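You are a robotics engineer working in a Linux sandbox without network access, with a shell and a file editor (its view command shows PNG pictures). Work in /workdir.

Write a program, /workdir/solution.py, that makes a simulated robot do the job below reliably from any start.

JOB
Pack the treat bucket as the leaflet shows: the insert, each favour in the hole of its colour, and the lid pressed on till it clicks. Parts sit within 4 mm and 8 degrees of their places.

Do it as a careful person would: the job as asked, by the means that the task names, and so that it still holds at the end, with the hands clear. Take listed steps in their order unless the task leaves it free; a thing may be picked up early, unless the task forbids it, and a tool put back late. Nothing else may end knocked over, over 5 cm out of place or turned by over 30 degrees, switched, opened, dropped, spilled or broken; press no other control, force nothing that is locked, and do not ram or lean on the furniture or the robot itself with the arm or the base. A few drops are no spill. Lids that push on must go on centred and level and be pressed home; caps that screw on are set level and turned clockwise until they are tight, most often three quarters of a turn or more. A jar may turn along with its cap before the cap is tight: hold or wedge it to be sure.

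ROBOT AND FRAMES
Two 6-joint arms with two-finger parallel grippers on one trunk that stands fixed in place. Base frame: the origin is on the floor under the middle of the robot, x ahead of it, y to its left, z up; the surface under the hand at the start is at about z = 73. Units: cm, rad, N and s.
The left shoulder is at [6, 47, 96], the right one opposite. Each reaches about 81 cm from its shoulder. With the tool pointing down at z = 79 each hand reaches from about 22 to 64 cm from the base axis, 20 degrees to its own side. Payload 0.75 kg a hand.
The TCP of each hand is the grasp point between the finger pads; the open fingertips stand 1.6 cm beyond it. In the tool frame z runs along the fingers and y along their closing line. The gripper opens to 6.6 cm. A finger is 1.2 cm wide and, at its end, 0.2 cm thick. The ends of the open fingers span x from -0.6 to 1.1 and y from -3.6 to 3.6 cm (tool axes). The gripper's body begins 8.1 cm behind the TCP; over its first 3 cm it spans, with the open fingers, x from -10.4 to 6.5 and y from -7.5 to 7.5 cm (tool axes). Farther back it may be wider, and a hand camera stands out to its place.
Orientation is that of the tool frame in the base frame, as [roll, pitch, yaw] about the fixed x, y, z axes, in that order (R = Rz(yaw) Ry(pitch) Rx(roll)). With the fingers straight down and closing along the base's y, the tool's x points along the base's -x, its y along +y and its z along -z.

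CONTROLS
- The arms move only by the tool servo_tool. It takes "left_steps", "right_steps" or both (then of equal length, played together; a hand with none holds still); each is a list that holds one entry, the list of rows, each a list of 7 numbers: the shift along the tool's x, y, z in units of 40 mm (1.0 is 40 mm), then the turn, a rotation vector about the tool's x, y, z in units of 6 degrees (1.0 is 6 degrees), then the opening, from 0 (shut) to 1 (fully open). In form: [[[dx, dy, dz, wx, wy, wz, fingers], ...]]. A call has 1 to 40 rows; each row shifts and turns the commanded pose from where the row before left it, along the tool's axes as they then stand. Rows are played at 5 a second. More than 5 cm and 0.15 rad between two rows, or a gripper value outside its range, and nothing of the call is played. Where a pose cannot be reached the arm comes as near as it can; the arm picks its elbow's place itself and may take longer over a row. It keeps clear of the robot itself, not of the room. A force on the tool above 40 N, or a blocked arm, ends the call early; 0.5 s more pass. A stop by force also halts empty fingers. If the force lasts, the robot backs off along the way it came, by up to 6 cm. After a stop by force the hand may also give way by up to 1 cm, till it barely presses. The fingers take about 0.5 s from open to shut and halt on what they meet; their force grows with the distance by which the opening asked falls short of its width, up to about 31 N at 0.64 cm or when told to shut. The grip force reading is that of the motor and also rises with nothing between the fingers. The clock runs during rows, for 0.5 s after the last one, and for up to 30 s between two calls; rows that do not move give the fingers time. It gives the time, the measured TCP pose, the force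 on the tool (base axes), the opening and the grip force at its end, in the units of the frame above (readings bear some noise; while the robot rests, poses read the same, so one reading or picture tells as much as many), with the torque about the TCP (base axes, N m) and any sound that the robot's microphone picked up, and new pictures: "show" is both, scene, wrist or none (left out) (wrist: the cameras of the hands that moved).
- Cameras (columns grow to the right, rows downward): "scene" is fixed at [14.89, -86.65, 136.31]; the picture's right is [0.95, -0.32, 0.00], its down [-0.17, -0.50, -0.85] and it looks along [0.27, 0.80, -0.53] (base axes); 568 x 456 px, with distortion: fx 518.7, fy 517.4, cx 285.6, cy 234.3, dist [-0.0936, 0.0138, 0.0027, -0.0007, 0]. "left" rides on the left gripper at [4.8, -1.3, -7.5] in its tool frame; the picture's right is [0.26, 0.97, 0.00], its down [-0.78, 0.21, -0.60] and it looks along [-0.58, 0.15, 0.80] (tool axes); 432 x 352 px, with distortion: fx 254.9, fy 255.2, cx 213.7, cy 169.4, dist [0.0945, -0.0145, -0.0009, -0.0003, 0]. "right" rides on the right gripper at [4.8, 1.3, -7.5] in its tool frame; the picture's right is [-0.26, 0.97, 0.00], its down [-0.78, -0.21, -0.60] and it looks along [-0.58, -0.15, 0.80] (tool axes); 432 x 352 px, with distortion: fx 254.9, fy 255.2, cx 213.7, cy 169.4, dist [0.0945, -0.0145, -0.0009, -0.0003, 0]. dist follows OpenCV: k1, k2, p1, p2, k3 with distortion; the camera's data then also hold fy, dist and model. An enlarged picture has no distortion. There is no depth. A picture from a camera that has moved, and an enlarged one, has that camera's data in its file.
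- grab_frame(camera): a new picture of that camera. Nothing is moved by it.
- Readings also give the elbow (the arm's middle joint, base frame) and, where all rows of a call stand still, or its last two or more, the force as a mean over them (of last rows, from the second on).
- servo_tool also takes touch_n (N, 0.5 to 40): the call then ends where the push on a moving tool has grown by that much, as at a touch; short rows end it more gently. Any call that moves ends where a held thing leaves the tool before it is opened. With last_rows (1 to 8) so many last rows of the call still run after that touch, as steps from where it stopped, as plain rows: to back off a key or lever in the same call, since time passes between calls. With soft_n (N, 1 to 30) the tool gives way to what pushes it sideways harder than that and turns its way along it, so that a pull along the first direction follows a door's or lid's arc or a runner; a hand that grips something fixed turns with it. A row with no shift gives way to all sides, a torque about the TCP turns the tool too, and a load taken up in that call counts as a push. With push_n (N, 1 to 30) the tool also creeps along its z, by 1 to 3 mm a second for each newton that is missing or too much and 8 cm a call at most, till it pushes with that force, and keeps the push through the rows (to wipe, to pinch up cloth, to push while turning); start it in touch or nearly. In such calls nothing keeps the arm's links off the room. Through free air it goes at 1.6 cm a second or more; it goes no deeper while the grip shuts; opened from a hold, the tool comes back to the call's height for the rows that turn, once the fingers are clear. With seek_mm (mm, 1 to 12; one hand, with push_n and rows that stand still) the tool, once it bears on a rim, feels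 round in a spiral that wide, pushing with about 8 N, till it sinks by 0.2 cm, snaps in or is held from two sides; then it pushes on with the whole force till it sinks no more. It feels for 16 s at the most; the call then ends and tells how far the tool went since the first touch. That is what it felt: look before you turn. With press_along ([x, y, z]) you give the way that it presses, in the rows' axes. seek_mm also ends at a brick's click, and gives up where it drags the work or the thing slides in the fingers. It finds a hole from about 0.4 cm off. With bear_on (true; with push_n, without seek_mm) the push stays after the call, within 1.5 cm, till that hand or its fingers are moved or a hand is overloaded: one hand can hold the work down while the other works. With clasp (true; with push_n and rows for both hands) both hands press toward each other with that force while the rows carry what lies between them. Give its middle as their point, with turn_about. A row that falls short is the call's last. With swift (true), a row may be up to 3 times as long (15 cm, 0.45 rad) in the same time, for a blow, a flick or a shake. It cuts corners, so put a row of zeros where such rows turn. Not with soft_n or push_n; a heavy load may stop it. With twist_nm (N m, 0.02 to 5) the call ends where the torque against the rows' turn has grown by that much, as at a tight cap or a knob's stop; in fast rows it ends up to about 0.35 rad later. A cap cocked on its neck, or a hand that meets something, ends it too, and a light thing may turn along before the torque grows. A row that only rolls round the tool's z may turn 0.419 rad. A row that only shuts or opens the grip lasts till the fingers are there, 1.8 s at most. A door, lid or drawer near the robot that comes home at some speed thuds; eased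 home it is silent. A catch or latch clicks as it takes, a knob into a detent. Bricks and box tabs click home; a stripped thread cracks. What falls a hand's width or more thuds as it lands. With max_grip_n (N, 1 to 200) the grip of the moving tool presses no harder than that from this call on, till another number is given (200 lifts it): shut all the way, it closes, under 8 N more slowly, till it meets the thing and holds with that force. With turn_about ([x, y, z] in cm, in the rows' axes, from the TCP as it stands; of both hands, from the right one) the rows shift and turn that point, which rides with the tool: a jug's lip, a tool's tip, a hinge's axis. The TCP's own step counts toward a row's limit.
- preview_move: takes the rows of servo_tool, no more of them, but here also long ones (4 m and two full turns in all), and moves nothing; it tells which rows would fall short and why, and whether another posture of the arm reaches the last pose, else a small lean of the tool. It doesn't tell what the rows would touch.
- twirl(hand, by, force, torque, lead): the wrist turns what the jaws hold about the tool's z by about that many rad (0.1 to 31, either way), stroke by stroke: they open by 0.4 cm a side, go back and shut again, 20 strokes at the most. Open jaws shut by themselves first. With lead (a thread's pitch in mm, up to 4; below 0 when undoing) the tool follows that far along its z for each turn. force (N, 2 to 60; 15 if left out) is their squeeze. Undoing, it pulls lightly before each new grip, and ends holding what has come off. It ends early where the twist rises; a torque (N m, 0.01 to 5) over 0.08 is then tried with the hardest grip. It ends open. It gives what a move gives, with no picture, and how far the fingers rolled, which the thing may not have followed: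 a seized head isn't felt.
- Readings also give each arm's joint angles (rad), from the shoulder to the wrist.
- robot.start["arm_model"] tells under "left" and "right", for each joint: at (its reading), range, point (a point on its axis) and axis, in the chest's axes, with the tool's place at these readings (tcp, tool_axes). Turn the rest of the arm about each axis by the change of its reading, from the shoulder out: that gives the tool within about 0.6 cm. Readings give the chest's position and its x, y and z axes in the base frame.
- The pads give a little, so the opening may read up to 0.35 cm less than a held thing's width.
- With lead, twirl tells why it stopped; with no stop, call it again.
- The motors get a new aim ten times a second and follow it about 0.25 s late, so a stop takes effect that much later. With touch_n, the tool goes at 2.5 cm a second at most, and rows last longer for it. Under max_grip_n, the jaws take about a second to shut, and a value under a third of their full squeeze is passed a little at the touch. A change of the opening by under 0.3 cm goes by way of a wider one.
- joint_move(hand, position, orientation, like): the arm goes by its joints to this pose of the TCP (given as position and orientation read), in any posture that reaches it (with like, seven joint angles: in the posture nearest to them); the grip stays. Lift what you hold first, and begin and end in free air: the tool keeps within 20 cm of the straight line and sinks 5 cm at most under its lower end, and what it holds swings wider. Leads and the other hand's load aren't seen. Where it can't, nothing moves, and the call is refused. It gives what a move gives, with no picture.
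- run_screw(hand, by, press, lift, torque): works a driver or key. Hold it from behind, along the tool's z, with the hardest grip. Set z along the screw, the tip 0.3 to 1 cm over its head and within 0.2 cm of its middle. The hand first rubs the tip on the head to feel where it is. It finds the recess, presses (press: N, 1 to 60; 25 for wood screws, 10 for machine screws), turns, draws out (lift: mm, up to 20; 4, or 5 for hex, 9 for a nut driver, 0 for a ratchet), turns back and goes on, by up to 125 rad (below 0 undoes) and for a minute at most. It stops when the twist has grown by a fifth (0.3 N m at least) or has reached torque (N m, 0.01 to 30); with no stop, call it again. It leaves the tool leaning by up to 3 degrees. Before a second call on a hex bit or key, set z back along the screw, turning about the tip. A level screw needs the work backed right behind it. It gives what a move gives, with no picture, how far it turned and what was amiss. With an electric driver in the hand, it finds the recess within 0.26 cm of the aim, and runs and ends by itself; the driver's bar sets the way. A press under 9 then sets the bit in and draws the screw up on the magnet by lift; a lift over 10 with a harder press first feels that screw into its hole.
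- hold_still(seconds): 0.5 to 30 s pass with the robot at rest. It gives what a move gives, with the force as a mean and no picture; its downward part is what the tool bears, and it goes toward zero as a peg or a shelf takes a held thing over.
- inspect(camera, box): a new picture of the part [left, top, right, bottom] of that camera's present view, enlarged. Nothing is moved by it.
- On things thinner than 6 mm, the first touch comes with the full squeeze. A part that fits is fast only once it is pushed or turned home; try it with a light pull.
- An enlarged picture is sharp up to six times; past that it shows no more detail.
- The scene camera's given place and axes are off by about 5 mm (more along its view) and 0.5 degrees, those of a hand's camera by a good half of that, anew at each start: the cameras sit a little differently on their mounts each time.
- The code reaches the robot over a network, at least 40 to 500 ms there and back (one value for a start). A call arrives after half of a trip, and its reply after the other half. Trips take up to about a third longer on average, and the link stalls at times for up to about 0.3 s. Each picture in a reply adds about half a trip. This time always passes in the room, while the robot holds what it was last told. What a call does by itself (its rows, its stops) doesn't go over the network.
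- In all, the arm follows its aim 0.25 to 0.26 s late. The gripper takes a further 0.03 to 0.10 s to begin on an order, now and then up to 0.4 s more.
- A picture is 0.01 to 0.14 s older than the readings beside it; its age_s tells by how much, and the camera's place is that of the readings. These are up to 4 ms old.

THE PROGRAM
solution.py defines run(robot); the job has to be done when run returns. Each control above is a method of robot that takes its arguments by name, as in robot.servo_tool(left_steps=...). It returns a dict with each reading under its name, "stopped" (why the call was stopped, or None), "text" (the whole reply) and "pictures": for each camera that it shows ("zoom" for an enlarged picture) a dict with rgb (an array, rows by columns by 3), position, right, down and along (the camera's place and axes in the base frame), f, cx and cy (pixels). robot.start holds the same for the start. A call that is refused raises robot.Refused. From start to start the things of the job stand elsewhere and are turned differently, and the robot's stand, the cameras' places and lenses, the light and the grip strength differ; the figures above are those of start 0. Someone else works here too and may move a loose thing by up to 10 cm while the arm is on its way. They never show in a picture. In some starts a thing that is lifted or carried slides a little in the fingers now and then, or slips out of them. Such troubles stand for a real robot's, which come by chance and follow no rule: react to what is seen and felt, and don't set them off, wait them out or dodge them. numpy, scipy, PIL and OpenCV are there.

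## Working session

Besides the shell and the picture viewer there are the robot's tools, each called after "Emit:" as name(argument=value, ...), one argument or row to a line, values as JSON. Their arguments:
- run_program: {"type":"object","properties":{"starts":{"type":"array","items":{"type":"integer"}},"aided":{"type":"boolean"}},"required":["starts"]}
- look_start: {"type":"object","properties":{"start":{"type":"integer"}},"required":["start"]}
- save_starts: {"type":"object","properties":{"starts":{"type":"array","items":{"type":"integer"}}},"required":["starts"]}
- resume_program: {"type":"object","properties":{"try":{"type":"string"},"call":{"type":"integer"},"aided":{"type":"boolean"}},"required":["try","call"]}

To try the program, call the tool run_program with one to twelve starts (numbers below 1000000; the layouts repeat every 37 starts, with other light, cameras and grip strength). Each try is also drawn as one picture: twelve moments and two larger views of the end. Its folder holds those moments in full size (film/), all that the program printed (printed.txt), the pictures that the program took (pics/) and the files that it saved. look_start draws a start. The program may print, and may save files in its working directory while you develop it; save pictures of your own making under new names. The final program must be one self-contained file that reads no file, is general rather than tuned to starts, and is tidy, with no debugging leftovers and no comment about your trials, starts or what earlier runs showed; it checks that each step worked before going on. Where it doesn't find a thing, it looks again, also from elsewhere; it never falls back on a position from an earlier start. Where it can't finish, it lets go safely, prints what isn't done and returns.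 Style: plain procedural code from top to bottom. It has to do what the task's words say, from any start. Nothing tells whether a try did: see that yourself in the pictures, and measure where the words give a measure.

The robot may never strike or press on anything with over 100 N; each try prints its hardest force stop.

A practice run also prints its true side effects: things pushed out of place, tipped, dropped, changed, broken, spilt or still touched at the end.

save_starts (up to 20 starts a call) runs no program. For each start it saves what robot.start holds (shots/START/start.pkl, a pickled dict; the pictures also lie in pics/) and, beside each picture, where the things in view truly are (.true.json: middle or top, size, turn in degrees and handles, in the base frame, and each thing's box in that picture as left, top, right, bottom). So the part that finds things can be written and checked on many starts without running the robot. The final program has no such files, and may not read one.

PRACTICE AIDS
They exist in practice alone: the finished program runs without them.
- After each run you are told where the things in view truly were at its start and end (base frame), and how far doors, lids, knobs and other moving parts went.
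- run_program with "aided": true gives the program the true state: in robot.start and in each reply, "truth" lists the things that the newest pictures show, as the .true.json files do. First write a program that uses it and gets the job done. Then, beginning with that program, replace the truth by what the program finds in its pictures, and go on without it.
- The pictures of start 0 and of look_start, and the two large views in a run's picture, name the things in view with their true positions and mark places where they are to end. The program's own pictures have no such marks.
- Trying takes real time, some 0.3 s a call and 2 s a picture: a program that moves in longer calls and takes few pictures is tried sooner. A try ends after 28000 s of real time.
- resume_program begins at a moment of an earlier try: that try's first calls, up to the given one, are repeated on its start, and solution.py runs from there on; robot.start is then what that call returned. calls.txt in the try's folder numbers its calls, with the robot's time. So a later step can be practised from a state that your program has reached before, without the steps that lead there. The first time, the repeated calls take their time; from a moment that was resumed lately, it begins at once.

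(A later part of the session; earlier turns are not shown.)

```bash
cd /workdir; cat $(ls -d runs/* | tail -1)/printed.txt | cut -c1-220
```

```text
time: 0.8
left_position: [37.68, 17.99, 100.96]
left_orientation: [3.13, -0.009, 3.138]
left_wrist_force: [-1.7, 0.9, -1.8]
left_mean force: [-1.36, 0.91, -0.72]
left_torque: [-0.07, -0.06, 0.01]
left_grip_width: 6.6
left_gripper_force: 0.1
left_joint angles: [0.742, 0.257, 0.0, 1.4, -0.002, 1.501, 0.738]
left_elbow: [15.8, 38.01, 123.49]
right_position: [26.63, -11.3, 107.47]
right_orientation: [-3.126, -0.005, -3.136]
right_wrist_force: [0.7, 1.0, 0.3]
right_mean force: [0.13, 0.17, 0.27]
right_torque: [0.04, 0.06, 0.01]
right_grip_width: 6.6
right_gripper_force: 0.1
right_joint angles: [1.049, 0.197, 0.0, 1.267, -0.002, 1.693, 1.042]
right_elbow: [11.81, -36.8, 124.29]
left joints allow a turn about the tool's z of: [3.665, -2.269]
chest position: [0.01, -0.01, 96.0]
chest axes: [[1.0, 0.0, 0.0], [0.0, 1.0, 0.0], [0.0, 0.0, 1.0]]
dict_keys(['stopped', 'text', 'time', 'left_position', 'left_orientation', 'left_wrist_force', 'left_mean force', 'left_torque', 'left_grip_width', 'left_gripper_force', 'left_joint angles', 'left_elbow', 'right_position
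zero t 1.6 d [ 0.01 -0.01  0.01] rot [0. 0. 0.] F [-1.6, 1.7, -0.8] q [0.742, 0.257, 0.0, 1.4, -0.002, 1.501, 0.738] None
zero t 2.3 d [ 0.01 -0.01  0.01] rot [0. 0. 0.] F [-2.0, 0.7, -0.9] q [0.742, 0.257, 0.0, 1.4, -0.002, 1.501, 0.738] None
zero t 3.1 d [ 0.01 -0.01  0.01] rot [0. 0. 0.] F [-0.8, 1.4, -1.9] q [0.742, 0.257, 0.0, 1.4, -0.002, 1.501, 0.738] None
up4 t 4.0 d [-0.09  0.09  3.28] rot [0.46 0.46 0.11] F [-2.9, 3.1, -5.3] q [0.742, 0.257, 0.0, 1.292, -0.002, 1.621, 0.738] None
zero t 4.8 d [-0.07  0.05  3.42] rot [ 0.46  0.4  -0.01] F [-1.7, 2.6, -3.1] q [0.744, 0.257, 0.0, 1.286, -0.002, 1.623, 0.738] None
zero t 5.5 d [-0.07  0.04  3.44] rot [ 0.34  0.34 -0.  ] F [-3.0, 1.2, -3.6] q [0.744, 0.257, 0.0, 1.286, -0.002, 1.623, 0.738] None
down4 t 6.3 d [ 0.   -0.02  0.17] rot [0. 0. 0.] F [3.9, -2.8, 2.3] q [0.744, 0.257, 0.0, 1.396, -0.002, 1.504, 0.74] None
zero t 7.1 d [ 0.   -0.02  0.  ] rot [0. 0. 0.] F [4.2, -3.8, 2.7] q [0.744, 0.257, 0.0, 1.401, -0.002, 1.499, 0.74] None
ax0 -1mm t 7.9 d [-0.01 -0.02  0.  ] rot [0. 0. 0.] F [-1.5, 1.6, -1.3] q [0.744, 0.257, 0.0, 1.401, -0.002, 1.499, 0.74] None
ax0 -1mm t 8.7 d [-0.01 -0.02  0.02] rot [0. 0. 0.] F [-6.9, 6.5, -3.9] q [0.744, 0.257, 0.0, 1.4, -0.002, 1.501, 0.74] None
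ax0 -1mm t 9.4 d [0.02 0.   0.03] rot [0. 0. 0.] F [-6.6, 6.7, -3.6] q [0.742, 0.257, 0.0, 1.4, -0.002, 1.501, 0.738] None
ax0 -1mm t 10.2 d [0.11 0.03 0.13] rot [-0.06 -0.11  0.  ] F [-7.2, 5.9, -3.9] q [0.74, 0.257, 0.0, 1.396, -0.002, 1.503, 0.737] None
ax0 -1mm t 11.0 d [0.29 0.08 0.15] rot [-0.06 -0.11  0.  ] F [-8.1, 6.7, -4.4] q [0.737, 0.26, 0.0, 1.391, -0.002, 1.504, 0.733] None
ax0 -1mm t 11.8 d [0.37 0.   0.19] rot [-0.06 -0.11  0.  ] F [-6.8, 6.1, -4.2] q [0.737, 0.264, 0.0, 1.384, -0.002, 1.508, 0.733] None
ax0 -1mm t 12.6 d [ 0.48 -0.03  0.11] rot [-0.06  0.    0.  ] F [-7.9, 5.7, -3.8] q [0.737, 0.267, 0.0, 1.381, -0.002, 1.508, 0.731] None
ax0 -1mm t 13.4 d [ 0.51 -0.01  0.12] rot [-0.06  0.    0.  ] F [-6.4, 5.3, -1.5] q [0.735, 0.269, 0.0, 1.379, -0.002, 1.508, 0.731] None
ax0 1mm t 14.1 d [ 0.52 -0.01  0.12] rot [-0.06 -0.11  0.  ] F [-4.2, 4.4, 0.4] q [0.735, 0.269, 0.0, 1.379, -0.002, 1.508, 0.731] None
ax0 1mm t 14.9 d [ 0.53 -0.02  0.12] rot [-0.06 -0.11  0.  ] F [-3.3, 2.7, -2.6] q [0.735, 0.269, 0.0, 1.379, -0.002, 1.508, 0.731] None
ax0 1mm t 15.7 d [ 0.53 -0.02  0.12] rot [-0.06 -0.11  0.  ] F [-0.8, 1.5, -0.9] q [0.735, 0.269, 0.0, 1.379, -0.002, 1.508, 0.731] None
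ax0 1mm t 16.5 d [ 0.53 -0.02  0.12] rot [-0.06 -0.11  0.  ] F [2.1, -2.2, 2.6] q [0.735, 0.269, 0.0, 1.379, -0.002, 1.508, 0.731] None
ax0 1mm t 17.3 d [ 0.54 -0.02  0.1 ] rot [-0.06 -0.11  0.  ] F [4.7, -4.0, 3.8] q [0.735, 0.269, 0.0, 1.379, -0.002, 1.506, 0.731] None
ax0 1mm t 18.0 d [ 0.46  0.06 -0.03] rot [ 0.17  0.06 -0.  ] F [6.3, -4.6, 3.4] q [0.735, 0.269, 0.0, 1.384, -0.002, 1.506, 0.731] None
ax0 1mm t 18.8 d [ 0.31 -0.04 -0.08] rot [ 0.17  0.17 -0.  ] F [7.5, -5.6, 2.4] q [0.738, 0.269, 0.0, 1.386, -0.002, 1.506, 0.735] None
ax0 1mm t 19.6 d [ 0.22  0.03 -0.34] rot [ 0.34  0.34 -0.  ] F [7.5, -6.2, 2.4] q [0.738, 0.269, 0.0, 1.395, -0.002, 1.501, 0.735] None
ax1 -1mm t 20.4 d [ 0.13 -0.04 -0.35] rot [ 0.34  0.34 -0.  ] F [1.2, -1.2, -1.8] q [0.742, 0.267, 0.0, 1.396, -0.002, 1.501, 0.738] None
ax1 -1mm t 21.2 d [ 0.12 -0.06 -0.33] rot [ 0.34  0.29 -0.  ] F [2.5, -1.0, -1.0] q [0.742, 0.267, 0.0, 1.396, -0.002, 1.501, 0.738] None
ax1 -1mm t 21.9 d [ 0.01 -0.2  -0.34] rot [ 0.34  0.29 -0.  ] F [-1.0, 1.3, -1.9] q [0.745, 0.267, 0.0, 1.395, -0.002, 1.501, 0.742] None
ax1 -1mm t 22.7 d [-0.06 -0.27 -0.3 ] rot [ 0.34  0.29 -0.  ] F [-1.4, 1.0, -1.7] q [0.749, 0.267, 0.0, 1.395, -0.002, 1.501, 0.745] None
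ax1 -1mm t 23.5 d [-0.02 -0.3  -0.25] rot [0.23 0.17 0.11] F [-4.7, 5.8, -4.1] q [0.749, 0.267, 0.0, 1.393, -0.002, 1.501, 0.745] None
ax1 -1mm t 24.3 d [-0.01 -0.34 -0.21] rot [ 0.23  0.17 -0.  ] F [-5.4, 4.5, -2.9] q [0.749, 0.267, 0.0, 1.391, -0.002, 1.503, 0.745] None
ax1 -1mm t 25.1 d [ 0.01 -0.43 -0.03] rot [ 0.06 -0.    0.11] F [-5.8, 6.0, -3.0] q [0.75, 0.267, 0.0, 1.386, -0.002, 1.504, 0.747] None
ax1 -1mm t 25.9 d [ 0.04 -0.51  0.08] rot [-0.06 -0.11  0.  ] F [-6.2, 6.0, -3.1] q [0.75, 0.267, 0.0, 1.382, -0.002, 1.506, 0.747] None
ax1 1mm t 26.6 d [ 0.04 -0.52  0.08] rot [-0.06 -0.11  0.  ] F [-2.2, 2.0, -1.1] q [0.75, 0.267, 0.0, 1.381, -0.002, 1.506, 0.747] None
ax1 1mm t 27.4 d [ 0.04 -0.52  0.08] rot [-0.06 -0.11  0.  ] F [0.8, -0.1, 1.1] q [0.75, 0.267, 0.0, 1.381, -0.002, 1.506, 0.747] None
ax1 1mm t 28.2 d [ 0.04 -0.52  0.08] rot [-0.06 -0.11  0.  ] F [0.6, 0.4, 1.1] q [0.75, 0.267, 0.0, 1.381, -0.002, 1.506, 0.747] None
ax1 1mm t 29.0 d [ 0.03 -0.51  0.06] rot [ 0.06 -0.   -0.  ] F [5.1, -4.3, 3.4] q [0.75, 0.267, 0.0, 1.382, -0.002, 1.506, 0.747] None
ax1 1mm t 29.8 d [ 0.06 -0.42  0.02] rot [ 0.06 -0.   -0.  ] F [3.6, -3.4, 1.3] q [0.749, 0.267, 0.0, 1.382, -0.002, 1.506, 0.745] None
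ax1 1mm t 30.5 d [-0.01 -0.34 -0.11] rot [ 0.23  0.17 -0.  ] F [5.8, -6.0, 3.7] q [0.749, 0.267, 0.0, 1.388, -0.002, 1.506, 0.745] None
ax1 1mm t 31.3 d [ 0.01 -0.23 -0.24] rot [ 0.34  0.29 -0.  ] F [6.1, -6.9, 2.7] q [0.747, 0.267, 0.0, 1.393, -0.002, 1.504, 0.742] None
ax1 1mm t 32.1 d [ 0.04 -0.19 -0.29] rot [ 0.34  0.29 -0.  ] F [7.5, -7.2, 2.5] q [0.745, 0.267, 0.0, 1.396, -0.002, 1.503, 0.742] None
ax2 -1mm t 32.9 d [ 0.03 -0.18 -0.29] rot [ 0.34  0.29 -0.  ] F [5.8, -5.3, 0.2] q [0.745, 0.267, 0.0, 1.396, -0.002, 1.501, 0.742] None
ax2 -1mm t 33.7 d [-0.01 -0.14 -0.28] rot [0.46 0.4  0.05] F [0.1, -1.2, -3.3] q [0.745, 0.267, 0.0, 1.396, -0.002, 1.504, 0.742] None
ax2 -1mm t 34.4 d [-0.01 -0.14 -0.26] rot [0.46 0.4  0.05] F [1.5, -0.6, -2.6] q [0.745, 0.267, 0.0, 1.396, -0.002, 1.504, 0.742] None
ax2 -1mm t 35.2 d [-0.06 -0.07 -0.25] rot [0.52 0.51 0.05] F [1.4, -1.0, -2.6] q [0.745, 0.265, 0.0, 1.395, -0.002, 1.508, 0.742] None
ax2 -1mm t 36.0 d [-0.08 -0.07 -0.17] rot [0.63 0.57 0.11] F [-1.7, 2.5, -4.1] q [0.745, 0.265, 0.0, 1.393, -0.002, 1.513, 0.742] None
ax2 -1mm t 36.8 d [-0.07 -0.07 -0.15] rot [0.63 0.57 0.11] F [-0.5, -0.2, -3.0] q [0.745, 0.265, 0.0, 1.391, -0.002, 1.513, 0.742] None
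ax2 -1mm t 37.6 d [-0.11 -0.01 -0.08] rot [0.63 0.69 0.11] F [-1.4, 0.9, -4.3] q [0.745, 0.265, 0.0, 1.391, -0.002, 1.518, 0.742] None
ax2 -1mm t 38.3 d [-0.15  0.02  0.  ] rot [0.75 0.8  0.1 ] F [-0.8, 1.0, -5.3] q [0.745, 0.265, 0.0, 1.388, -0.002, 1.522, 0.742] None
ax2 1mm t 39.1 d [-0.15  0.02  0.03] rot [0.75 0.8  0.1 ] F [2.4, -1.9, -3.0] q [0.745, 0.265, 0.0, 1.388, -0.002, 1.524, 0.742] None
ax2 1mm t 39.9 d [-0.12  0.    0.04] rot [0.63 0.69 0.11] F [4.5, -4.8, 0.1] q [0.745, 0.265, 0.0, 1.388, -0.002, 1.522, 0.742] None
ax2 1mm t 40.7 d [-0.11 -0.01  0.07] rot [0.63 0.69 0.11] F [1.8, -2.8, -1.0] q [0.745, 0.264, 0.0, 1.388, -0.002, 1.522, 0.742] None
ax2 1mm t 41.5 d [-0.08 -0.03  0.08] rot [0.52 0.57 0.11] F [3.9, -4.6, 0.2] q [0.745, 0.264, 0.0, 1.388, -0.002, 1.52, 0.742] None
ax2 1mm t 42.2 d [-0.04 -0.05  0.07] rot [0.46 0.46 0.11] F [3.1, -3.7, 0.6] q [0.745, 0.264, 0.0, 1.388, -0.002, 1.517, 0.742] None
ax2 1mm t 43.0 d [ 0.   -0.08  0.08] rot [0.34 0.34 0.11] F [3.8, -2.7, 1.4] q [0.745, 0.264, 0.0, 1.388, -0.002, 1.515, 0.742] None
ax2 1mm t 43.8 d [ 0.07 -0.11  0.07] rot [ 0.23  0.17 -0.  ] F [5.6, -5.1, 2.7] q [0.744, 0.264, 0.0, 1.388, -0.002, 1.511, 0.74] None
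ax2 1mm t 44.6 d [ 0.1  -0.13  0.05] rot [ 0.17  0.06 -0.  ] F [5.7, -5.9, 2.5] q [0.744, 0.264, 0.0, 1.389, -0.002, 1.508, 0.74] None
ax3 -1deg t 45.5 d [0.18 0.02 0.05] rot [ 0.63 -0.23 -0.  ] F [0.9, -1.6, 0.6] q [0.744, 0.264, 0.0, 1.389, -0.012, 1.51, 0.74] None
ax3 -1deg t 46.2 d [-0.05  0.23  0.06] rot [ 1.72 -0.01 -0.02] F [-8.0, 6.6, -2.9] q [0.75, 0.264, 0.0, 1.388, -0.024, 1.525, 0.747] None
ax3 -1deg t 47.0 d [-0.02  0.21  0.09] rot [ 2.75 -0.12 -0.02] F [-7.2, 7.2, -4.2] q [0.756, 0.271, 0.0, 1.377, -0.038, 1.539, 0.754] None
ax3 -1deg t 47.8 d [-0.12  0.22  0.15] rot [ 3.72 -0.13 -0.03] F [-6.9, 6.7, -3.4] q [0.763, 0.278, 0.0, 1.368, -0.051, 1.555, 0.761] None
ax3 1deg t 48.7 d [-0.07  0.09  0.15] rot [ 3.55 -0.13 -0.03] F [-3.1, 2.6, -0.8] q [0.763, 0.281, 0.0, 1.361, -0.047, 1.555, 0.761] None
ax3 1deg t 49.5 d [-0.01 -0.2   0.04] rot [ 2.41 -0.01 -0.02] F [5.9, -5.3, 2.7] q [0.761, 0.281, 0.0, 1.365, -0.033, 1.539, 0.757] None
ax3 1deg t 50.2 d [ 0.03 -0.24 -0.21] rot [ 1.66  0.28 -0.02] F [7.4, -7.6, 3.2] q [0.754, 0.279, 0.0, 1.374, -0.019, 1.527, 0.75] None
ax3 1deg t 51.0 d [ 0.03 -0.19 -0.46] rot [ 0.63  0.4  -0.12] F [8.8, -9.7, 1.9] q [0.747, 0.271, 0.0, 1.395, -0.005, 1.503, 0.742] None
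ax4 -1deg t 51.8 d [ 0.07 -0.08 -0.4 ] rot [ 0.46 -0.23 -0.23] F [9.7, -8.0, 2.4] q [0.747, 0.262, 0.0, 1.405, -0.01, 1.491, 0.74] None
ax4 -1deg t 52.6 d [ 0.1  -0.07 -0.47] rot [ 0.45 -1.32 -0.17] F [7.7, -7.3, 2.6] q [0.752, 0.251, 0.0, 1.422, -0.023, 1.47, 0.747] None
ax4 -1deg t 53.4 d [ 0.13 -0.02 -0.42] rot [ 0.45 -2.41 -0.17] F [8.4, -8.7, 2.3] q [0.757, 0.243, 0.0, 1.435, -0.037, 1.454, 0.754] None
ax4 -1deg t 54.1 d [ 0.19  0.05 -0.41] rot [ 0.39 -3.32 -0.11] F [8.4, -7.1, 1.9] q [0.759, 0.236, 0.0, 1.445, -0.047, 1.438, 0.759] None
ax4 1deg t 54.9 d [-0.02 -0.05 -0.4 ] rot [ 0.33 -2.92 -0.11] F [0.5, 0.3, -3.0] q [0.761, 0.234, 0.0, 1.445, -0.042, 1.443, 0.761] None
ax4 1deg t 55.7 d [-0.13  0.01 -0.02] rot [ 0.16 -2.01 -0.11] F [-6.4, 4.8, -4.0] q [0.756, 0.234, 0.0, 1.433, -0.028, 1.464, 0.754] None
ax4 1deg t 56.5 d [-0.15  0.01  0.09] rot [ 0.11 -1.03 -0.11] F [-7.7, 7.1, -4.2] q [0.752, 0.243, 0.0, 1.415, -0.017, 1.485, 0.747] None
ax4 1deg t 57.3 d [-0.17  0.04  0.09] rot [-0.17 -0.23 -0.11] F [-7.4, 6.5, -4.0] q [0.745, 0.248, 0.0, 1.41, -0.002, 1.496, 0.738] None
ax5 -1deg t 58.1 d [-0.17  0.03  0.1 ] rot [-0.17 -0.11  0.64] F [-5.8, 4.0, -2.6] q [0.745, 0.248, 0.0, 1.41, -0.002, 1.496, 0.75] None
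ax5 -1deg t 58.8 d [-0.17  0.03  0.11] rot [-0.17 -0.12  1.79] F [-5.9, 5.4, -3.7] q [0.745, 0.248, 0.0, 1.408, -0.002, 1.496, 0.771] None
ax5 -1deg t 59.6 d [-0.16  0.03  0.12] rot [-0.17 -0.12  2.48] F [-5.0, 4.0, -1.9] q [0.745, 0.248, 0.0, 1.408, -0.002, 1.497, 0.784] None
ax5 -1deg t 60.4 d [-0.15  0.02  0.13] rot [-0.16 -0.23  3.91] F [-4.9, 4.0, -1.5] q [0.744, 0.248, 0.0, 1.408, -0.002, 1.497, 0.808] None
ax5 1deg t 61.2 d [-0.14  0.02  0.13] rot [-0.17 -0.23  2.99] F [-4.9, 3.6, -2.5] q [0.744, 0.248, 0.0, 1.408, -0.002, 1.497, 0.792] None
ax5 1deg t 62.0 d [-0.14  0.01  0.14] rot [-0.17 -0.23  1.9 ] F [-5.0, 4.4, -1.5] q [0.744, 0.248, 0.0, 1.407, -0.002, 1.497, 0.773] None
ax5 1deg t 62.7 d [-0.13  0.01  0.14] rot [-0.17 -0.23  1.33] F [-3.8, 2.2, 0.3] q [0.744, 0.248, 0.0, 1.407, -0.002, 1.497, 0.763] None
ax5 1deg t 63.5 d [-0.11  0.    0.14] rot [-0.29 -0.23  0.12] F [-0.5, -0.5, 2.2] q [0.744, 0.248, 0.0, 1.407, -0.002, 1.496, 0.742] None
{'stopped': None, 'text': 'left hand would fall short: row 1 (row 1: the arm is stretched; short by 25.0 cm and 0.0 rad; no clear posture reaches the last pose from here)', 'left hand would fall short': 'row 1 (row 1: th
time: 65.2
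left_position: [37.56, 17.99, 101.08]
left_orientation: [3.135, -0.005, 3.14]
left_wrist_force: [-0.1, -0.7, 1.4]
left_mean force: [-0.19, -0.06, 1.22]
left_torque: [0.12, 0.14, 0.02]
left_grip_width: 6.6
left_gripper_force: 0.0
left_joint angles: [0.744, 0.248, 0.0, 1.407, -0.002, 1.496, 0.742]
left_elbow: [15.7, 38.11, 123.59]
right_position: [26.58, -11.28, 107.48]
right_orientation: [-3.126, -0.004, -3.135]
right_wrist_force: [0.4, -0.2, -0.1]
right_mean force: [0.14, -0.02, -0.07]
right_torque: [0.02, 0.02, -0.01]
right_grip_width: 6.6
right_gripper_force: 0.1
right_joint angles: [1.051, 0.197, 0.0, 1.267, -0.005, 1.693, 1.044]
right_elbow: [11.81, -36.8, 124.29]
chest position: [0.01, -0.01, 96.0]
chest axes: [[1.0, 0.0, 0.0], [0.0, 1.0, 0.0], [0.0, 0.0, 1.0]]
```

```bash
cd /workdir; cat > dev/base0.py <<'E'
import numpy as np, pickle, cv2
from scipy.spatial.transform import Rotation as Rot
np.set_printoptions(precision=2,suppress=True,linewidth=200)
SIDE={'left':-1.0,'right':1.0}
L1,L2,L3,BEND=30.594,30.0,20.0,0.1974
def rz(a): c,s=np.cos(a),np.sin(a); return np.array([[c,-s,0],[s,c,0],[0,0,1.]])
def ry(a): c,s=np.cos(a),np.sin(a); return np.array([[c,0,s],[0,1,0],[-s,0,c]])
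def rx(a): c,s=np.cos(a),np.sin(a); return np.array([[1,0,0],[0,c,-s],[0,s,c]])
def shoulder(h): return np.array([6.,-47*SIDE[h],96.])
def fk(h,q):
    s=SIDE[h]; A=rz(s*q[0])
    e=shoulder(h)+A@ry(q[1]+BEND)[:,2]*L1
    F=A@ry(q[1]+q[2]); w=e+F[:,2]*L2
    R=F@rz(s*q[3])@ry(q[4])@rz(s*q[5])
    return w+R[:,2]*L3,R
def ik(h,p,R):
    s=SIDE[h]; w=p-L3*R[:,2]-shoulder(h); d=np.linalg.norm(w)
    if d>L1+L2-0.05: return None
    az=np.arctan2(w[1],w[0]); a=np.arctan2(np.hypot(w[0],w[1]),w[2])
    up=a-np.arccos((L1*L1+d*d-L2*L2)/(2*L1*d)); fo=a+np.arccos((L2*L2+d*d-L1*L1)/(2*L2*d))
    W=(rz(az)@ry(fo)).T@R
    return np.array([s*az,up-BEND,fo-up+BEND,s*np.arctan2(W[1,2],W[0,2]),np.arccos(W[2,2]),s*np.arctan2(W[2,1],-W[2,0])])
def pose(r,h):
    return np.array(r[h+'_position'],float),Rot.from_euler('xyz',r[h+'_orientation']).as_matrix()
def joints(r,h): return np.delete(np.array(r[h+'_joint angles']),2)
def tool(yaw,tilt=0,roll=0): return rz(yaw)@ry(np.pi-tilt)@rx(roll)
CMD={}; OPEN={'left':1.,'right':1.}; LAST={}
def init(robot):
    for h in SIDE: CMD[h]=pose(robot.start,h)
    LAST['r']=robot.start
def rows_to(h,p,R,step=3.0,turn=0.12,grip=None):
    p0,R0=CMD[h]; v=Rot.from_matrix(R0.T@R).as_rotvec()
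    n=int(max(1,np.ceil(np.linalg.norm(p-p0)/step),np.ceil(np.linalg.norm(v)/turn)))
    if grip is not None: OPEN[h]=grip
    rows=[]
    for i in range(n):
        Ri=R0@Rot.from_rotvec(v*i/n).as_matrix()
        rows.append([*(Ri.T@(p-p0)/n/4),*(np.degrees(v)/n/6),OPEN[h]])
    CMD[h]=(np.array(p,float),R)
    return [[float(x) for x in r] for r in rows]
def play(robot,h,rows,**k):
    for i in range(0,len(rows),40):
        r=robot.servo_tool(**{h+'_steps':[rows[i:i+40]]},**k); LAST['r']=r
        if r['stopped']: print('STOP',r['stopped']); break
    return r
def goto(robot,h,p,R,hold=1,**k):
    rows=rows_to(h,np.array(p,float),R,**k)+[[0,0,0,0,0,0,OPEN[h]]]*hold
    return play(robot,h,rows)
def cam_in_tool(h):
    s=SIDE[h]
    t=np.array([4.8,1.3*s,-7.5]); al=np.array([-0.58,-0.152*s,0.80]); al/=np.linalg.norm(al)
    ri=np.array([-0.258*s,0.966,0]); ri-=al*(ri@al); ri/=np.linalg.norm(ri)
    return t,np.stack([ri,np.cross(al,ri),al],1)
def rawproj(h,p,R,X):
    t,C=cam_in_tool(h); c=((X-p)@R-t)@C
    x=c[...,:2]/c[...,2:]; r2=(x**2).sum(-1,keepdims=True)
    return x*(1+0.0945*r2-0.0145*r2*r2)*255+[213.7,169.4]
def box_around(uv,m=15):
    lo=uv.min(0)-m; hi=uv.max(0)+m
    return [int(max(0,lo[0])),int(max(0,lo[1])),int(min(432,hi[0])),int(min(352,hi[1]))]
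def circle(c,r,n=24):
    a=np.linspace(0,2*np.pi,n,endpoint=False); return np.array(c)+r*np.stack([np.cos(a),np.sin(a),0*a],1)
E
cat > dev/exp1.py <<'E'
def run(robot):
    init(robot); rng=np.random.default_rng(1)
    T={t['name']:t for t in robot.start['truth']}
    log=[]
    c=np.array(T['card insert']['centre']); c[2]=79.5
    ring=circle(c,7.4)
    for h,o in (('left','right'),('right','left')):
        s=shoulder(o); goto(robot,o,[30,s[1]*0.9,108],tool(0))
        n=0
        while n<22:
            az=np.arctan2(*(c-shoulder(h))[[1,0]])
            R=rz(az+rng.uniform(-0.5,0.5))@ry(np.pi-rng.uniform(-0.1,0.7))@rz(rng.uniform(-1.8,1.8))
            t,C=cam_in_tool(h)
            d=np.array([rng.uniform(-0.2,0.2),rng.uniform(-0.35,0.0),1]); d*=rng.uniform(24,40)/np.linalg.norm(d)
            p=c-R@(C@d+t)
            q=ik(h,p,R)
            if q is None or p[2]<95 or p[0]<18 or p[0]>48 or q[2]<0.55 or not 0.5<q[4]<2.0 or abs(q[5])>2.6: continue
            n+=1
            r=goto(robot,h,p,R,hold=3)
            pm,Rm=pose(r,h)
            print(h,'err',pm-p,np.degrees(Rot.from_matrix(Rm@R.T).as_rotvec()),'dq',1000*(joints(r,h)-q),'fk',fk(h,joints(r,h))[0]-pm)
            z=robot.inspect(camera=h,box=box_around(rawproj(h,pm,Rm,ring),25))
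            log.append(dict(h=h,r={k:v for k,v in r.items() if k!='pictures'},cmd=(p,R),pic=z['pictures']['zoom']))
    pickle.dump(dict(log=log,truth=T,start=robot.start),open('log.pkl','wb'))
E
cat dev/base0.py dev/exp1.py > solution.py
```

```text
(no output)
```

Emit:
run_program(
  starts=[5,42,9],
  aided=true,
)

```text
start 5: the program ran to its end; ended at 182 s after 90 calls; force stops 0; side effects: none; picture: runs/006_start5/film.png
truly, at the start (base frame, cm): treat bucket middle [39.0, -14.5, 81.1], turned -90.0 degrees; card insert middle [34.5, 7.0, 79.9], turned -65.0 degrees; bubble tube middle [49.5, 0.8, 79.8], turned -90.0 degrees; sweet tube middle [58.7, 21.6, 79.3], turned -80.0 degrees; crayon box middle [31.4, 19.8, 79.1], turned -12.0 degrees; jelly bean box middle [49.5, 6.6, 79.5], turned -90.0 degrees; glow stick middle [49.5, 18.2, 80.0], turned -90.0 degrees; bucket lid middle [34.4, -36.1, 75.8], turned 16.0 degrees; favour holder middle [49.5, 12.6, 74.5], turned -90.0 degrees; bucket kit board middle [47.0, -14.5, 73.4], turned -90.0 degrees
truly, at the end (base frame, cm): treat bucket middle [39.0, -14.5, 81.1], turned -90.0 degrees; card insert middle [34.5, 7.0, 79.9], turned -65.0 degrees; bubble tube middle [49.5, 0.8, 79.8], turned -90.0 degrees; sweet tube middle [58.7, 21.6, 79.3], turned -80.0 degrees; crayon box middle [31.4, 19.8, 79.1], turned -12.0 degrees; jelly bean box middle [49.5, 6.6, 79.5], turned -90.0 degrees; glow stick middle [49.5, 18.2, 80.0], turned -90.0 degrees; bucket lid middle [34.4, -36.1, 75.8], turned 16.0 degrees; favour holder middle [49.5, 12.6, 74.5], turned -90.0 degrees; bucket kit board middle [47.0, -14.5, 73.4], turned -90.0 degrees; winding peg middle [46.5, 57.8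, 76.1], turned -90.0 degrees; winding peg middle [46.5, 62.2, 76.1], turned -90.0 degrees; winding peg middle [51.0, 57.8, 76.1], turned -90.0 degrees; winding peg middle [51.0, 62.2, 76.1], turned -90.0 degrees; spool spindle middle [55.5, 57.8, 79.0], turned -90.0 degrees; crank handle middle [55.5, 62.2, 77.3], turned -90.0 degrees
6  -20.16  -4.2   11.56   4.83] fk [ 0.06  0.02 -0.12]
right err [ 0.37  0.17 -1.09] [-1.4  -0.12  0.11] dq [ -1.64  32.58 -19.23  -9.06   9.03  -5.7 ] fk [-0.02  0.05 -0.  ]
right err [-0.03  0.02 -0.63] [-0.79  0.25 -0.35] dq [  4.54  14.06  -2.32 -13.97   1.27  19.03] fk [0.04 0.05 0.02]
right err [ 0.18 -0.14  0.13] [-0.16 -0.28 -0.03] dq [-0.91 -0.28 -0.22 -4.59  3.06 -1.81] fk [-0.06  0.05 -0.11]
right err [ 0.11 -0.07 -1.02] [-0.79  0.61 -0.47] dq [-2.36 21.72 -1.49  0.88  0.12  5.15] fk [-0.01  0.01 -0.1 ]
right err [-0.06 -0.23 -0.01] [ 0.29  0.11 -0.02] dq [ -3.98 -13.54  24.44   4.39 -14.17  -2.01] fk [ 0.05  0.02 -0.05]
right err [ 0.11 -0.23  0.51] [ 0.52  0.04 -0.56] dq [ -4.94 -11.35   2.64   4.1    2.6    4.43] fk [-0.01  0.02  0.01]
right err [ 0.07 -0.42  0.04] [-0.03  0.39 -0.48] dq [-7.88 -5.26 10.34  3.95  1.2   0.12] fk [ 0.05  0.02 -0.11]
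right err [ 0.07 -0.16 -0.5 ] [-0.4   0.42 -0.16] dq [-4.71  8.09  6.25  0.87 -5.16 -4.05] fk [ 0.07  0.03 -0.01]
right err [ 0.07 -0.11  0.02] [-0.03 -0.04 -0.07] dq [-1.22 -0.87  1.25 -1.11 -0.09 -0.81] fk [-0.01  0.06 -0.02]
right err [ 0.02 -0.13 -0.13] [-0.23 -0.2  -0.18] dq [ 0.69 -3.79 10.7  -4.05 -4.48  0.99] fk [-0.02  0.02 -0.02]
right err [ 0.04 -0.01 -0.92] [-0.71  1.26 -0.3 ] dq [-4.58 22.68 -4.82  7.8   5.94  1.36] fk [ 0.05  0.   -0.06]
right err [-0.08  0.04  0.11] [-0.19  0.17  0.05] dq [ -0.03   6.61 -13.15   3.83   8.99  -4.38] fk [ 0.02  0.04 -0.08]
right err [ 0.03  0.29 -0.82] [-0.95  0.48 -0.14] dq [ -0.05  28.06 -19.9    3.81   9.75   2.23] fk [ 0.01  0.03 -0.  ]
right err [ 0.24 -0.07  0.18] [-0.   -0.08  0.13] dq [ -4.29   3.67 -11.36  -0.5    6.77  -7.8 ] fk [-0.    0.04 -0.05]
right err [-0.06  0.18 -0.56] [-0.87  0.49 -0.15] dq [  2.12  21.89 -11.91   1.68   9.17   2.72] fk [ 0.02  0.05 -0.09]
right err [ 0.19 -0.28  0.42] [-0.2  -0.12  0.02] dq [ -3.92   1.53 -14.29  -2.58  16.64  -6.12] fk [ 0.01  0.08 -0.08]
right err [0.09 0.01 0.02] [ 0.05  0.32 -0.29] dq [-2.65  6.54 -7.55  2.59  6.24  1.82] fk [ 0.03  0.01 -0.07]
right err [-0.01 -0.29  0.08] [ 0.09  0.48 -0.12] dq [-7.03 -4.37  6.15  9.04  1.96 -6.81] fk [ 0.05  0.04 -0.07]
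right err [ 0.02 -0.2   0.15] [-0.03  0.09  0.09] dq [-2.45 -3.74  4.03  2.66  3.26 -5.84] fk [ 0.01  0.02 -0.1 ]
right err [ 0.2   0.02 -0.64] [-1.14  0.34  0.02] dq [-6.26 19.99 -7.72  5.97 11.61 -8.2 ] fk [ 0.03 -0.01 -0.14]
right err [-0.01 -0.1   0.28] [-0.16  0.3   0.1 ] dq [ -3.94  -1.11 -10.67   1.99  17.88  -0.26] fk [0.07 0.04 0.04]

start 42: the program ran to its end; ended at 164 s after 90 calls; force stops 0; side effects: none; picture: runs/006_start42/film.png
truly, at the start (base frame, cm): treat bucket middle [39.0, -14.5, 81.1], turned -90.0 degrees; card insert middle [34.5, 7.0, 79.9], turned -65.0 degrees; bubble tube middle [49.5, 0.8, 79.8], turned -90.0 degrees; sweet tube middle [58.7, 21.6, 79.3], turned -80.0 degrees; crayon box middle [31.4, 19.8, 79.1], turned -12.0 degrees; jelly bean box middle [49.5, 6.6, 79.5], turned -90.0 degrees; glow stick middle [49.5, 18.2, 80.0], turned -90.0 degrees; bucket lid middle [34.4, -36.1, 75.8], turned 16.0 degrees; favour holder middle [49.5, 12.7, 74.5], turned -90.0 degrees; bucket kit board middle [47.0, -14.5, 73.4], turned -90.0 degrees; leaflet middle [65.4, -14.5, 87.2], turned -90.0 degrees
truly, at the end (base frame, cm): treat bucket middle [39.0, -14.5, 81.1], turned -90.0 degrees; card insert middle [34.5, 7.0, 79.9], turned -65.0 degrees; bubble tube middle [49.5, 0.8, 79.8], turned -90.0 degrees; sweet tube middle [58.7, 21.6, 79.3], turned -80.0 degrees; crayon box middle [31.4, 19.8, 79.1], turned -12.0 degrees; jelly bean box middle [49.5, 6.6, 79.5], turned -90.0 degrees; glow stick middle [49.5, 18.2, 80.0], turned -90.0 degrees; bucket lid middle [34.4, -36.1, 75.8], turned 16.0 degrees; favour holder middle [49.5, 12.7, 74.5], turned -90.0 degrees; bucket kit board middle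 [47.0, -14.5, 73.4], turned -90.0 degrees; winding peg middle [46.5, 57.8, 76.1], turned -90.0 degrees; winding peg middle [46.5, 62.2, 76.1], turned -90.0 degrees; winding peg middle [51.0, 57.8, 76.1], turned -90.0 degrees; winding peg middle [51.0, 62.2, 76.1], turned -90.0 degrees; spool spindle middle [55.5, 57.8, 79.0], turned -90.0 degrees; crank handle middle [55.5, 62.2, 77.3], turned -90.0 degrees
0.18] dq [ -1.64   7.6  -18.16  -4.2   11.56   1.83] fk [ 0.1   0.01 -0.02]
right err [ 0.06  0.1  -1.05] [-1.14 -0.34  0.12] dq [  4.36  21.58   0.77 -11.06  -3.97   1.3 ] fk [-0.02  0.03 -0.08]
right err [ 0.05  0.08 -0.58] [-0.59  0.14 -0.16] dq [ 2.54 16.06 -3.32 -9.97 -2.73  9.03] fk [ 0.05  0.05 -0.05]
right err [ 0.27 -0.18  0.11] [ 0.03 -0.5  -0.03] dq [-2.91 -6.28  9.78 -7.59 -5.94 -1.81] fk [ 0.    0.03 -0.06]
right err [ 0.03  0.02 -1.06] [-1.2   0.27 -0.48] dq [  2.64  25.72  -6.49 -10.12   5.12  12.15] fk [ 0.02 -0.01 -0.11]
right err [-0.06  0.08 -0.03] [ 0.14 -0.38  0.26] dq [  5.02  -2.54   9.44  -2.61 -10.17  -2.01] fk [-0.07  0.08 -0.12]
right err [ 0.27 -0.05  0.22] [ 0.25 -0.28 -0.45] dq [-2.94  1.65 -5.36 -2.9   0.6   2.43] fk [-0.03  0.02 -0.13]
right err [ 0.1  -0.26  0.12] [ 0.12  0.06 -0.47] dq [-4.88 -5.26  8.34  0.95 -3.8   1.12] fk [ 0.03  0.02 -0.09]
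right err [ 0.24 -0.04 -0.4 ] [-0.31  0.35 -0.06] dq [-5.71 14.09 -1.75  2.87 -1.16 -7.05] fk [ 0.01  0.04 -0.08]
right err [ 0.05 -0.31  0.02] [-0.15 -0.06 -0.1 ] dq [-2.22 -5.87  9.25 -2.11 -0.09 -0.81] fk [ 0.01  0.03 -0.06]
right err [-0.07 -0.2  -0.02] [-0.28 -0.58  0.08] dq [ 3.69 -7.79 14.7  -9.05 -6.48 -1.01] fk [-0.01  0.07 -0.04]
right err [-0.07  0.11 -0.88] [-0.83  0.74 -0.29] dq [ 2.42 20.68 -2.82  0.8   1.94  6.36] fk [ 0.01  0.03 -0.06]
right err [-0.1   0.04  0.18] [-0.07 -0.27  0.14] dq [  3.97   4.61 -11.15  -3.17   7.99  -1.38] fk [-0.05  0.05 -0.08]
right err [ 0.16  0.27 -0.65] [-0.79  0.24 -0.26] dq [ -0.05  27.06 -19.9   -1.19   9.75   2.23] fk [-0.03  0.01 -0.12]
right err [ 0.19 -0.2   0.08] [-0.13 -0.29 -0.04] dq [-2.29 -6.33  9.64 -5.5  -2.23 -2.8 ] fk [ 0.    0.03 -0.02]
right err [-0.01  0.1  -0.73] [-1.24  0.27 -0.36] dq [ 4.12 22.89 -9.91 -5.32 10.17  8.72] fk [-0.02  0.06 -0.02]
right err [ 0.2  -0.17  0.05] [-0.19 -0.32  0.23] dq [-1.92 -0.47  1.71 -4.58  0.64 -8.12] fk [-0.03  0.07 -0.07]
right err [ 0.07  0.06 -0.12] [-0.02  0.41 -0.15] dq [-0.65  9.54 -7.55  2.59  4.24  1.82] fk [ 0.02  0.05 -0.05]
right err [-0.22 -0.05 -0.06] [-0.14  0.36  0.03] dq [ 1.97 -0.37  3.15  2.04  3.96  0.19] fk [ 0.02  0.01 -0.04]
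right err [-0.12 -0.11  0.14] [-0.16 -0.1   0.1 ] dq [ 1.55 -2.74  1.03 -2.34  5.26  0.16] fk [ 0.05 -0.   -0.04]
right err [ 0.14  0.07 -0.83] [-1.1   0.06 -0.09] dq [-1.26 20.99 -4.72 -3.03  2.61 -0.2 ] fk [ 0.01  0.06 -0.04]
right err [ 0.1  -0.21  0.41] [-0.11 -0.1  -0.18] dq [-3.94 -6.11 -5.67 -5.01 12.88  2.74] fk [ 0.03  0.04 -0.02]

start 9: the program ran to its end; ended at 151 s after 90 calls; force stops 0; side effects: none; picture: runs/006_start9/film.png
truly, at the start (base frame, cm): treat bucket middle [40.1, -16.5, 81.1], turned 96.0 degrees; card insert middle [36.3, 4.8, 79.9], turned 45.0 degrees; bubble tube middle [52.1, 2.0, 79.8], turned -89.0 degrees; sweet tube middle [44.5, 29.2, 79.3], turned -128.0 degrees; crayon box middle [57.8, 20.9, 79.1], turned 36.0 degrees; jelly bean box middle [52.1, 7.8, 79.5], turned -89.0 degrees; glow stick middle [52.0, 19.4, 80.0], turned -89.0 degrees; bucket lid middle [44.7, -40.2, 75.8], turned 6.0 degrees; bucket kit board middle [49.8, -13.4, 73.4], turned -89.0 degrees; favour holder middle [52.0, 13.8, 74.5], turned -89.0 degrees; leaflet middle [68.1, -13.2, 87.2], turned -89.0 degrees
truly, at the end (base frame, cm): treat bucket middle [40.1, -16.5, 81.1], turned 96.0 degrees; card insert middle [36.3, 4.8, 79.9], turned 45.0 degrees; bubble tube middle [52.1, 2.0, 79.8], turned -89.0 degrees; sweet tube middle [44.5, 29.2, 79.3], turned -128.0 degrees; crayon box middle [57.8, 20.9, 79.1], turned 36.0 degrees; jelly bean box middle [52.1, 7.8, 79.5], turned -89.0 degrees; glow stick middle [52.0, 19.4, 80.0], turned -89.0 degrees; bucket lid middle [44.7, -40.2, 75.8], turned 6.0 degrees; winding peg middle [46.5, 57.8, 76.1], turned -90.0 degrees; winding peg middle [46.5, 62.2, 76.1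], turned -90.0 degrees; winding peg middle [51.0, 57.8, 76.1], turned -90.0 degrees; bucket kit board middle [49.8, -13.4, 73.4], turned -89.0 degrees; spool spindle middle [55.5, 57.8, 79.0], turned -90.0 degrees; favour holder middle [52.0, 13.8, 74.5], turned -89.0 degrees; crank handle middle [55.5, 62.2, 77.3], turned -90.0 degrees
5 -0.   -0.42] dq [ -1.67 -12.08  12.9   -5.48   3.11   6.44] fk [0.02 0.03 0.04]
right err [-0.12 -0.14  0.17] [ 0.05  0.18 -0.03] dq [-0.05 -7.    9.62  1.4  -2.12  0.36] fk [ 0.01  0.04 -0.09]
right err [ 0.34  0.14 -0.85] [-0.9  -0.33  0.1 ] dq [ -1.74  22.58  -8.37 -10.77  -0.71  -3.53] fk [ 0.04  0.01 -0.03]
right err [ 0.01  0.14 -0.48] [-0.61  0.45 -0.25] dq [ 4.71 16.08 -8.91 -7.49  5.85 13.95] fk [-0.01  0.07 -0.01]
right err [ 0.22 -0.18  0.18] [-0.15 -0.58  0.17] dq [-1.03 -1.89 -0.04 -9.27  1.24 -5.14] fk [ 0.    0.08 -0.07]
right err [ 0.02 -0.08 -0.86] [-0.86  0.59 -0.37] dq [-0.16 18.51 -2.28 -1.91  2.04  4.89] fk [ 0.01  0.05 -0.05]
right err [-0.08 -0.08  0.05] [-0.04 -0.06  0.13] dq [-0.27 -3.52  5.25  0.22 -0.98 -3.47] fk [ 0.03  0.   -0.04]
right err [ 0.25 -0.1   0.44] [ 0.42 -0.04 -0.46] dq [-5.34 -2.1  -7.11  2.36  4.1  -0.64] fk [-0.01  0.02 -0.11]
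right err [ 0.16  0.04 -0.31] [-0.4   0.23  0.26] dq [-1.45 13.91 -4.32 -1.26  1.93 -6.24] fk [-0.    0.02 -0.09]
right err [ 0.07 -0.31  0.08] [-0.07  0.01 -0.2 ] dq [-5.13 -6.11  7.12  2.19  1.18 -3.69] fk [ 0.05  0.02 -0.06]
right err [ 0.18 -0.25  0.05] [-0.23 -0.19  0.14] dq [-3.76 -2.78  3.03 -2.04  2.22 -6.59] fk [-0.    0.06 -0.02]
right err [-0.06  0.14 -0.81] [-0.5   0.94 -0.35] dq [ 1.14 18.21 -1.61  6.3  -0.92  6.19] fk [-0.01  0.06 -0.02]
right err [ 0.04 -0.17  0.06] [-0.06  0.38  0.27] dq [-3.95 -2.73  3.95  8.58  0.8  -9.65] fk [-0.02  0.05 -0.09]
right err [ 0.14  0.25 -0.5 ] [-0.61  0.27  0.01] dq [ -0.95  24.05 -19.72   1.12   8.46  -3.38] fk [ 0.02  0.04 -0.09]
right err [ 0.04 -0.08  0.18] [-0.01 -0.37  0.23] dq [-0.07 -2.97  3.93 -5.86 -0.9  -5.66] fk [ 0.06 -0.01 -0.14]
right err [ 0.08  0.13 -0.53] [-0.93  0.24 -0.01] dq [  1.46  21.42 -11.9   -2.88   9.13  -0.53] fk [-0.    0.06 -0.07]
right err [ 0.21 -0.13  0.18] [-0.16 -0.08  0.12] dq [ -4.42   2.11 -10.29   0.99   8.6   -9.67] fk [-0.03  0.05  0.02]
right err [0.17 0.09 0.12] [0.11 0.14 0.  ] dq [ -2.42   7.19 -13.41   2.37   7.24  -1.79] fk [0.06 0.01 0.  ]
right err [0.07 0.04 0.23] [-0.43  0.18  0.12] dq [ -0.44  20.71 -42.14   1.72  27.85  -2.65] fk [-0.03  0.09 -0.11]
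right err [-0.05 -0.04 -0.71] [-1.01  0.91 -0.57] dq [ 1.97 17.06 -6.46 -0.42  9.81 10.35] fk [-0.02  0.1   0.07]
right err [-0.15 -0.14  0.05] [-0.17  0.27  0.07] dq [ 1.36 -1.53  2.07  4.01  5.56 -3.4 ] fk [-0.04  0.04 -0.07]
right err [ 0.21  0.01 -0.54] [-0.93  0.13  0.04] dq [-4.75 15.96 -6.55  2.7   6.38 -8.09] fk [ 0.    0.05 -0.03]
```

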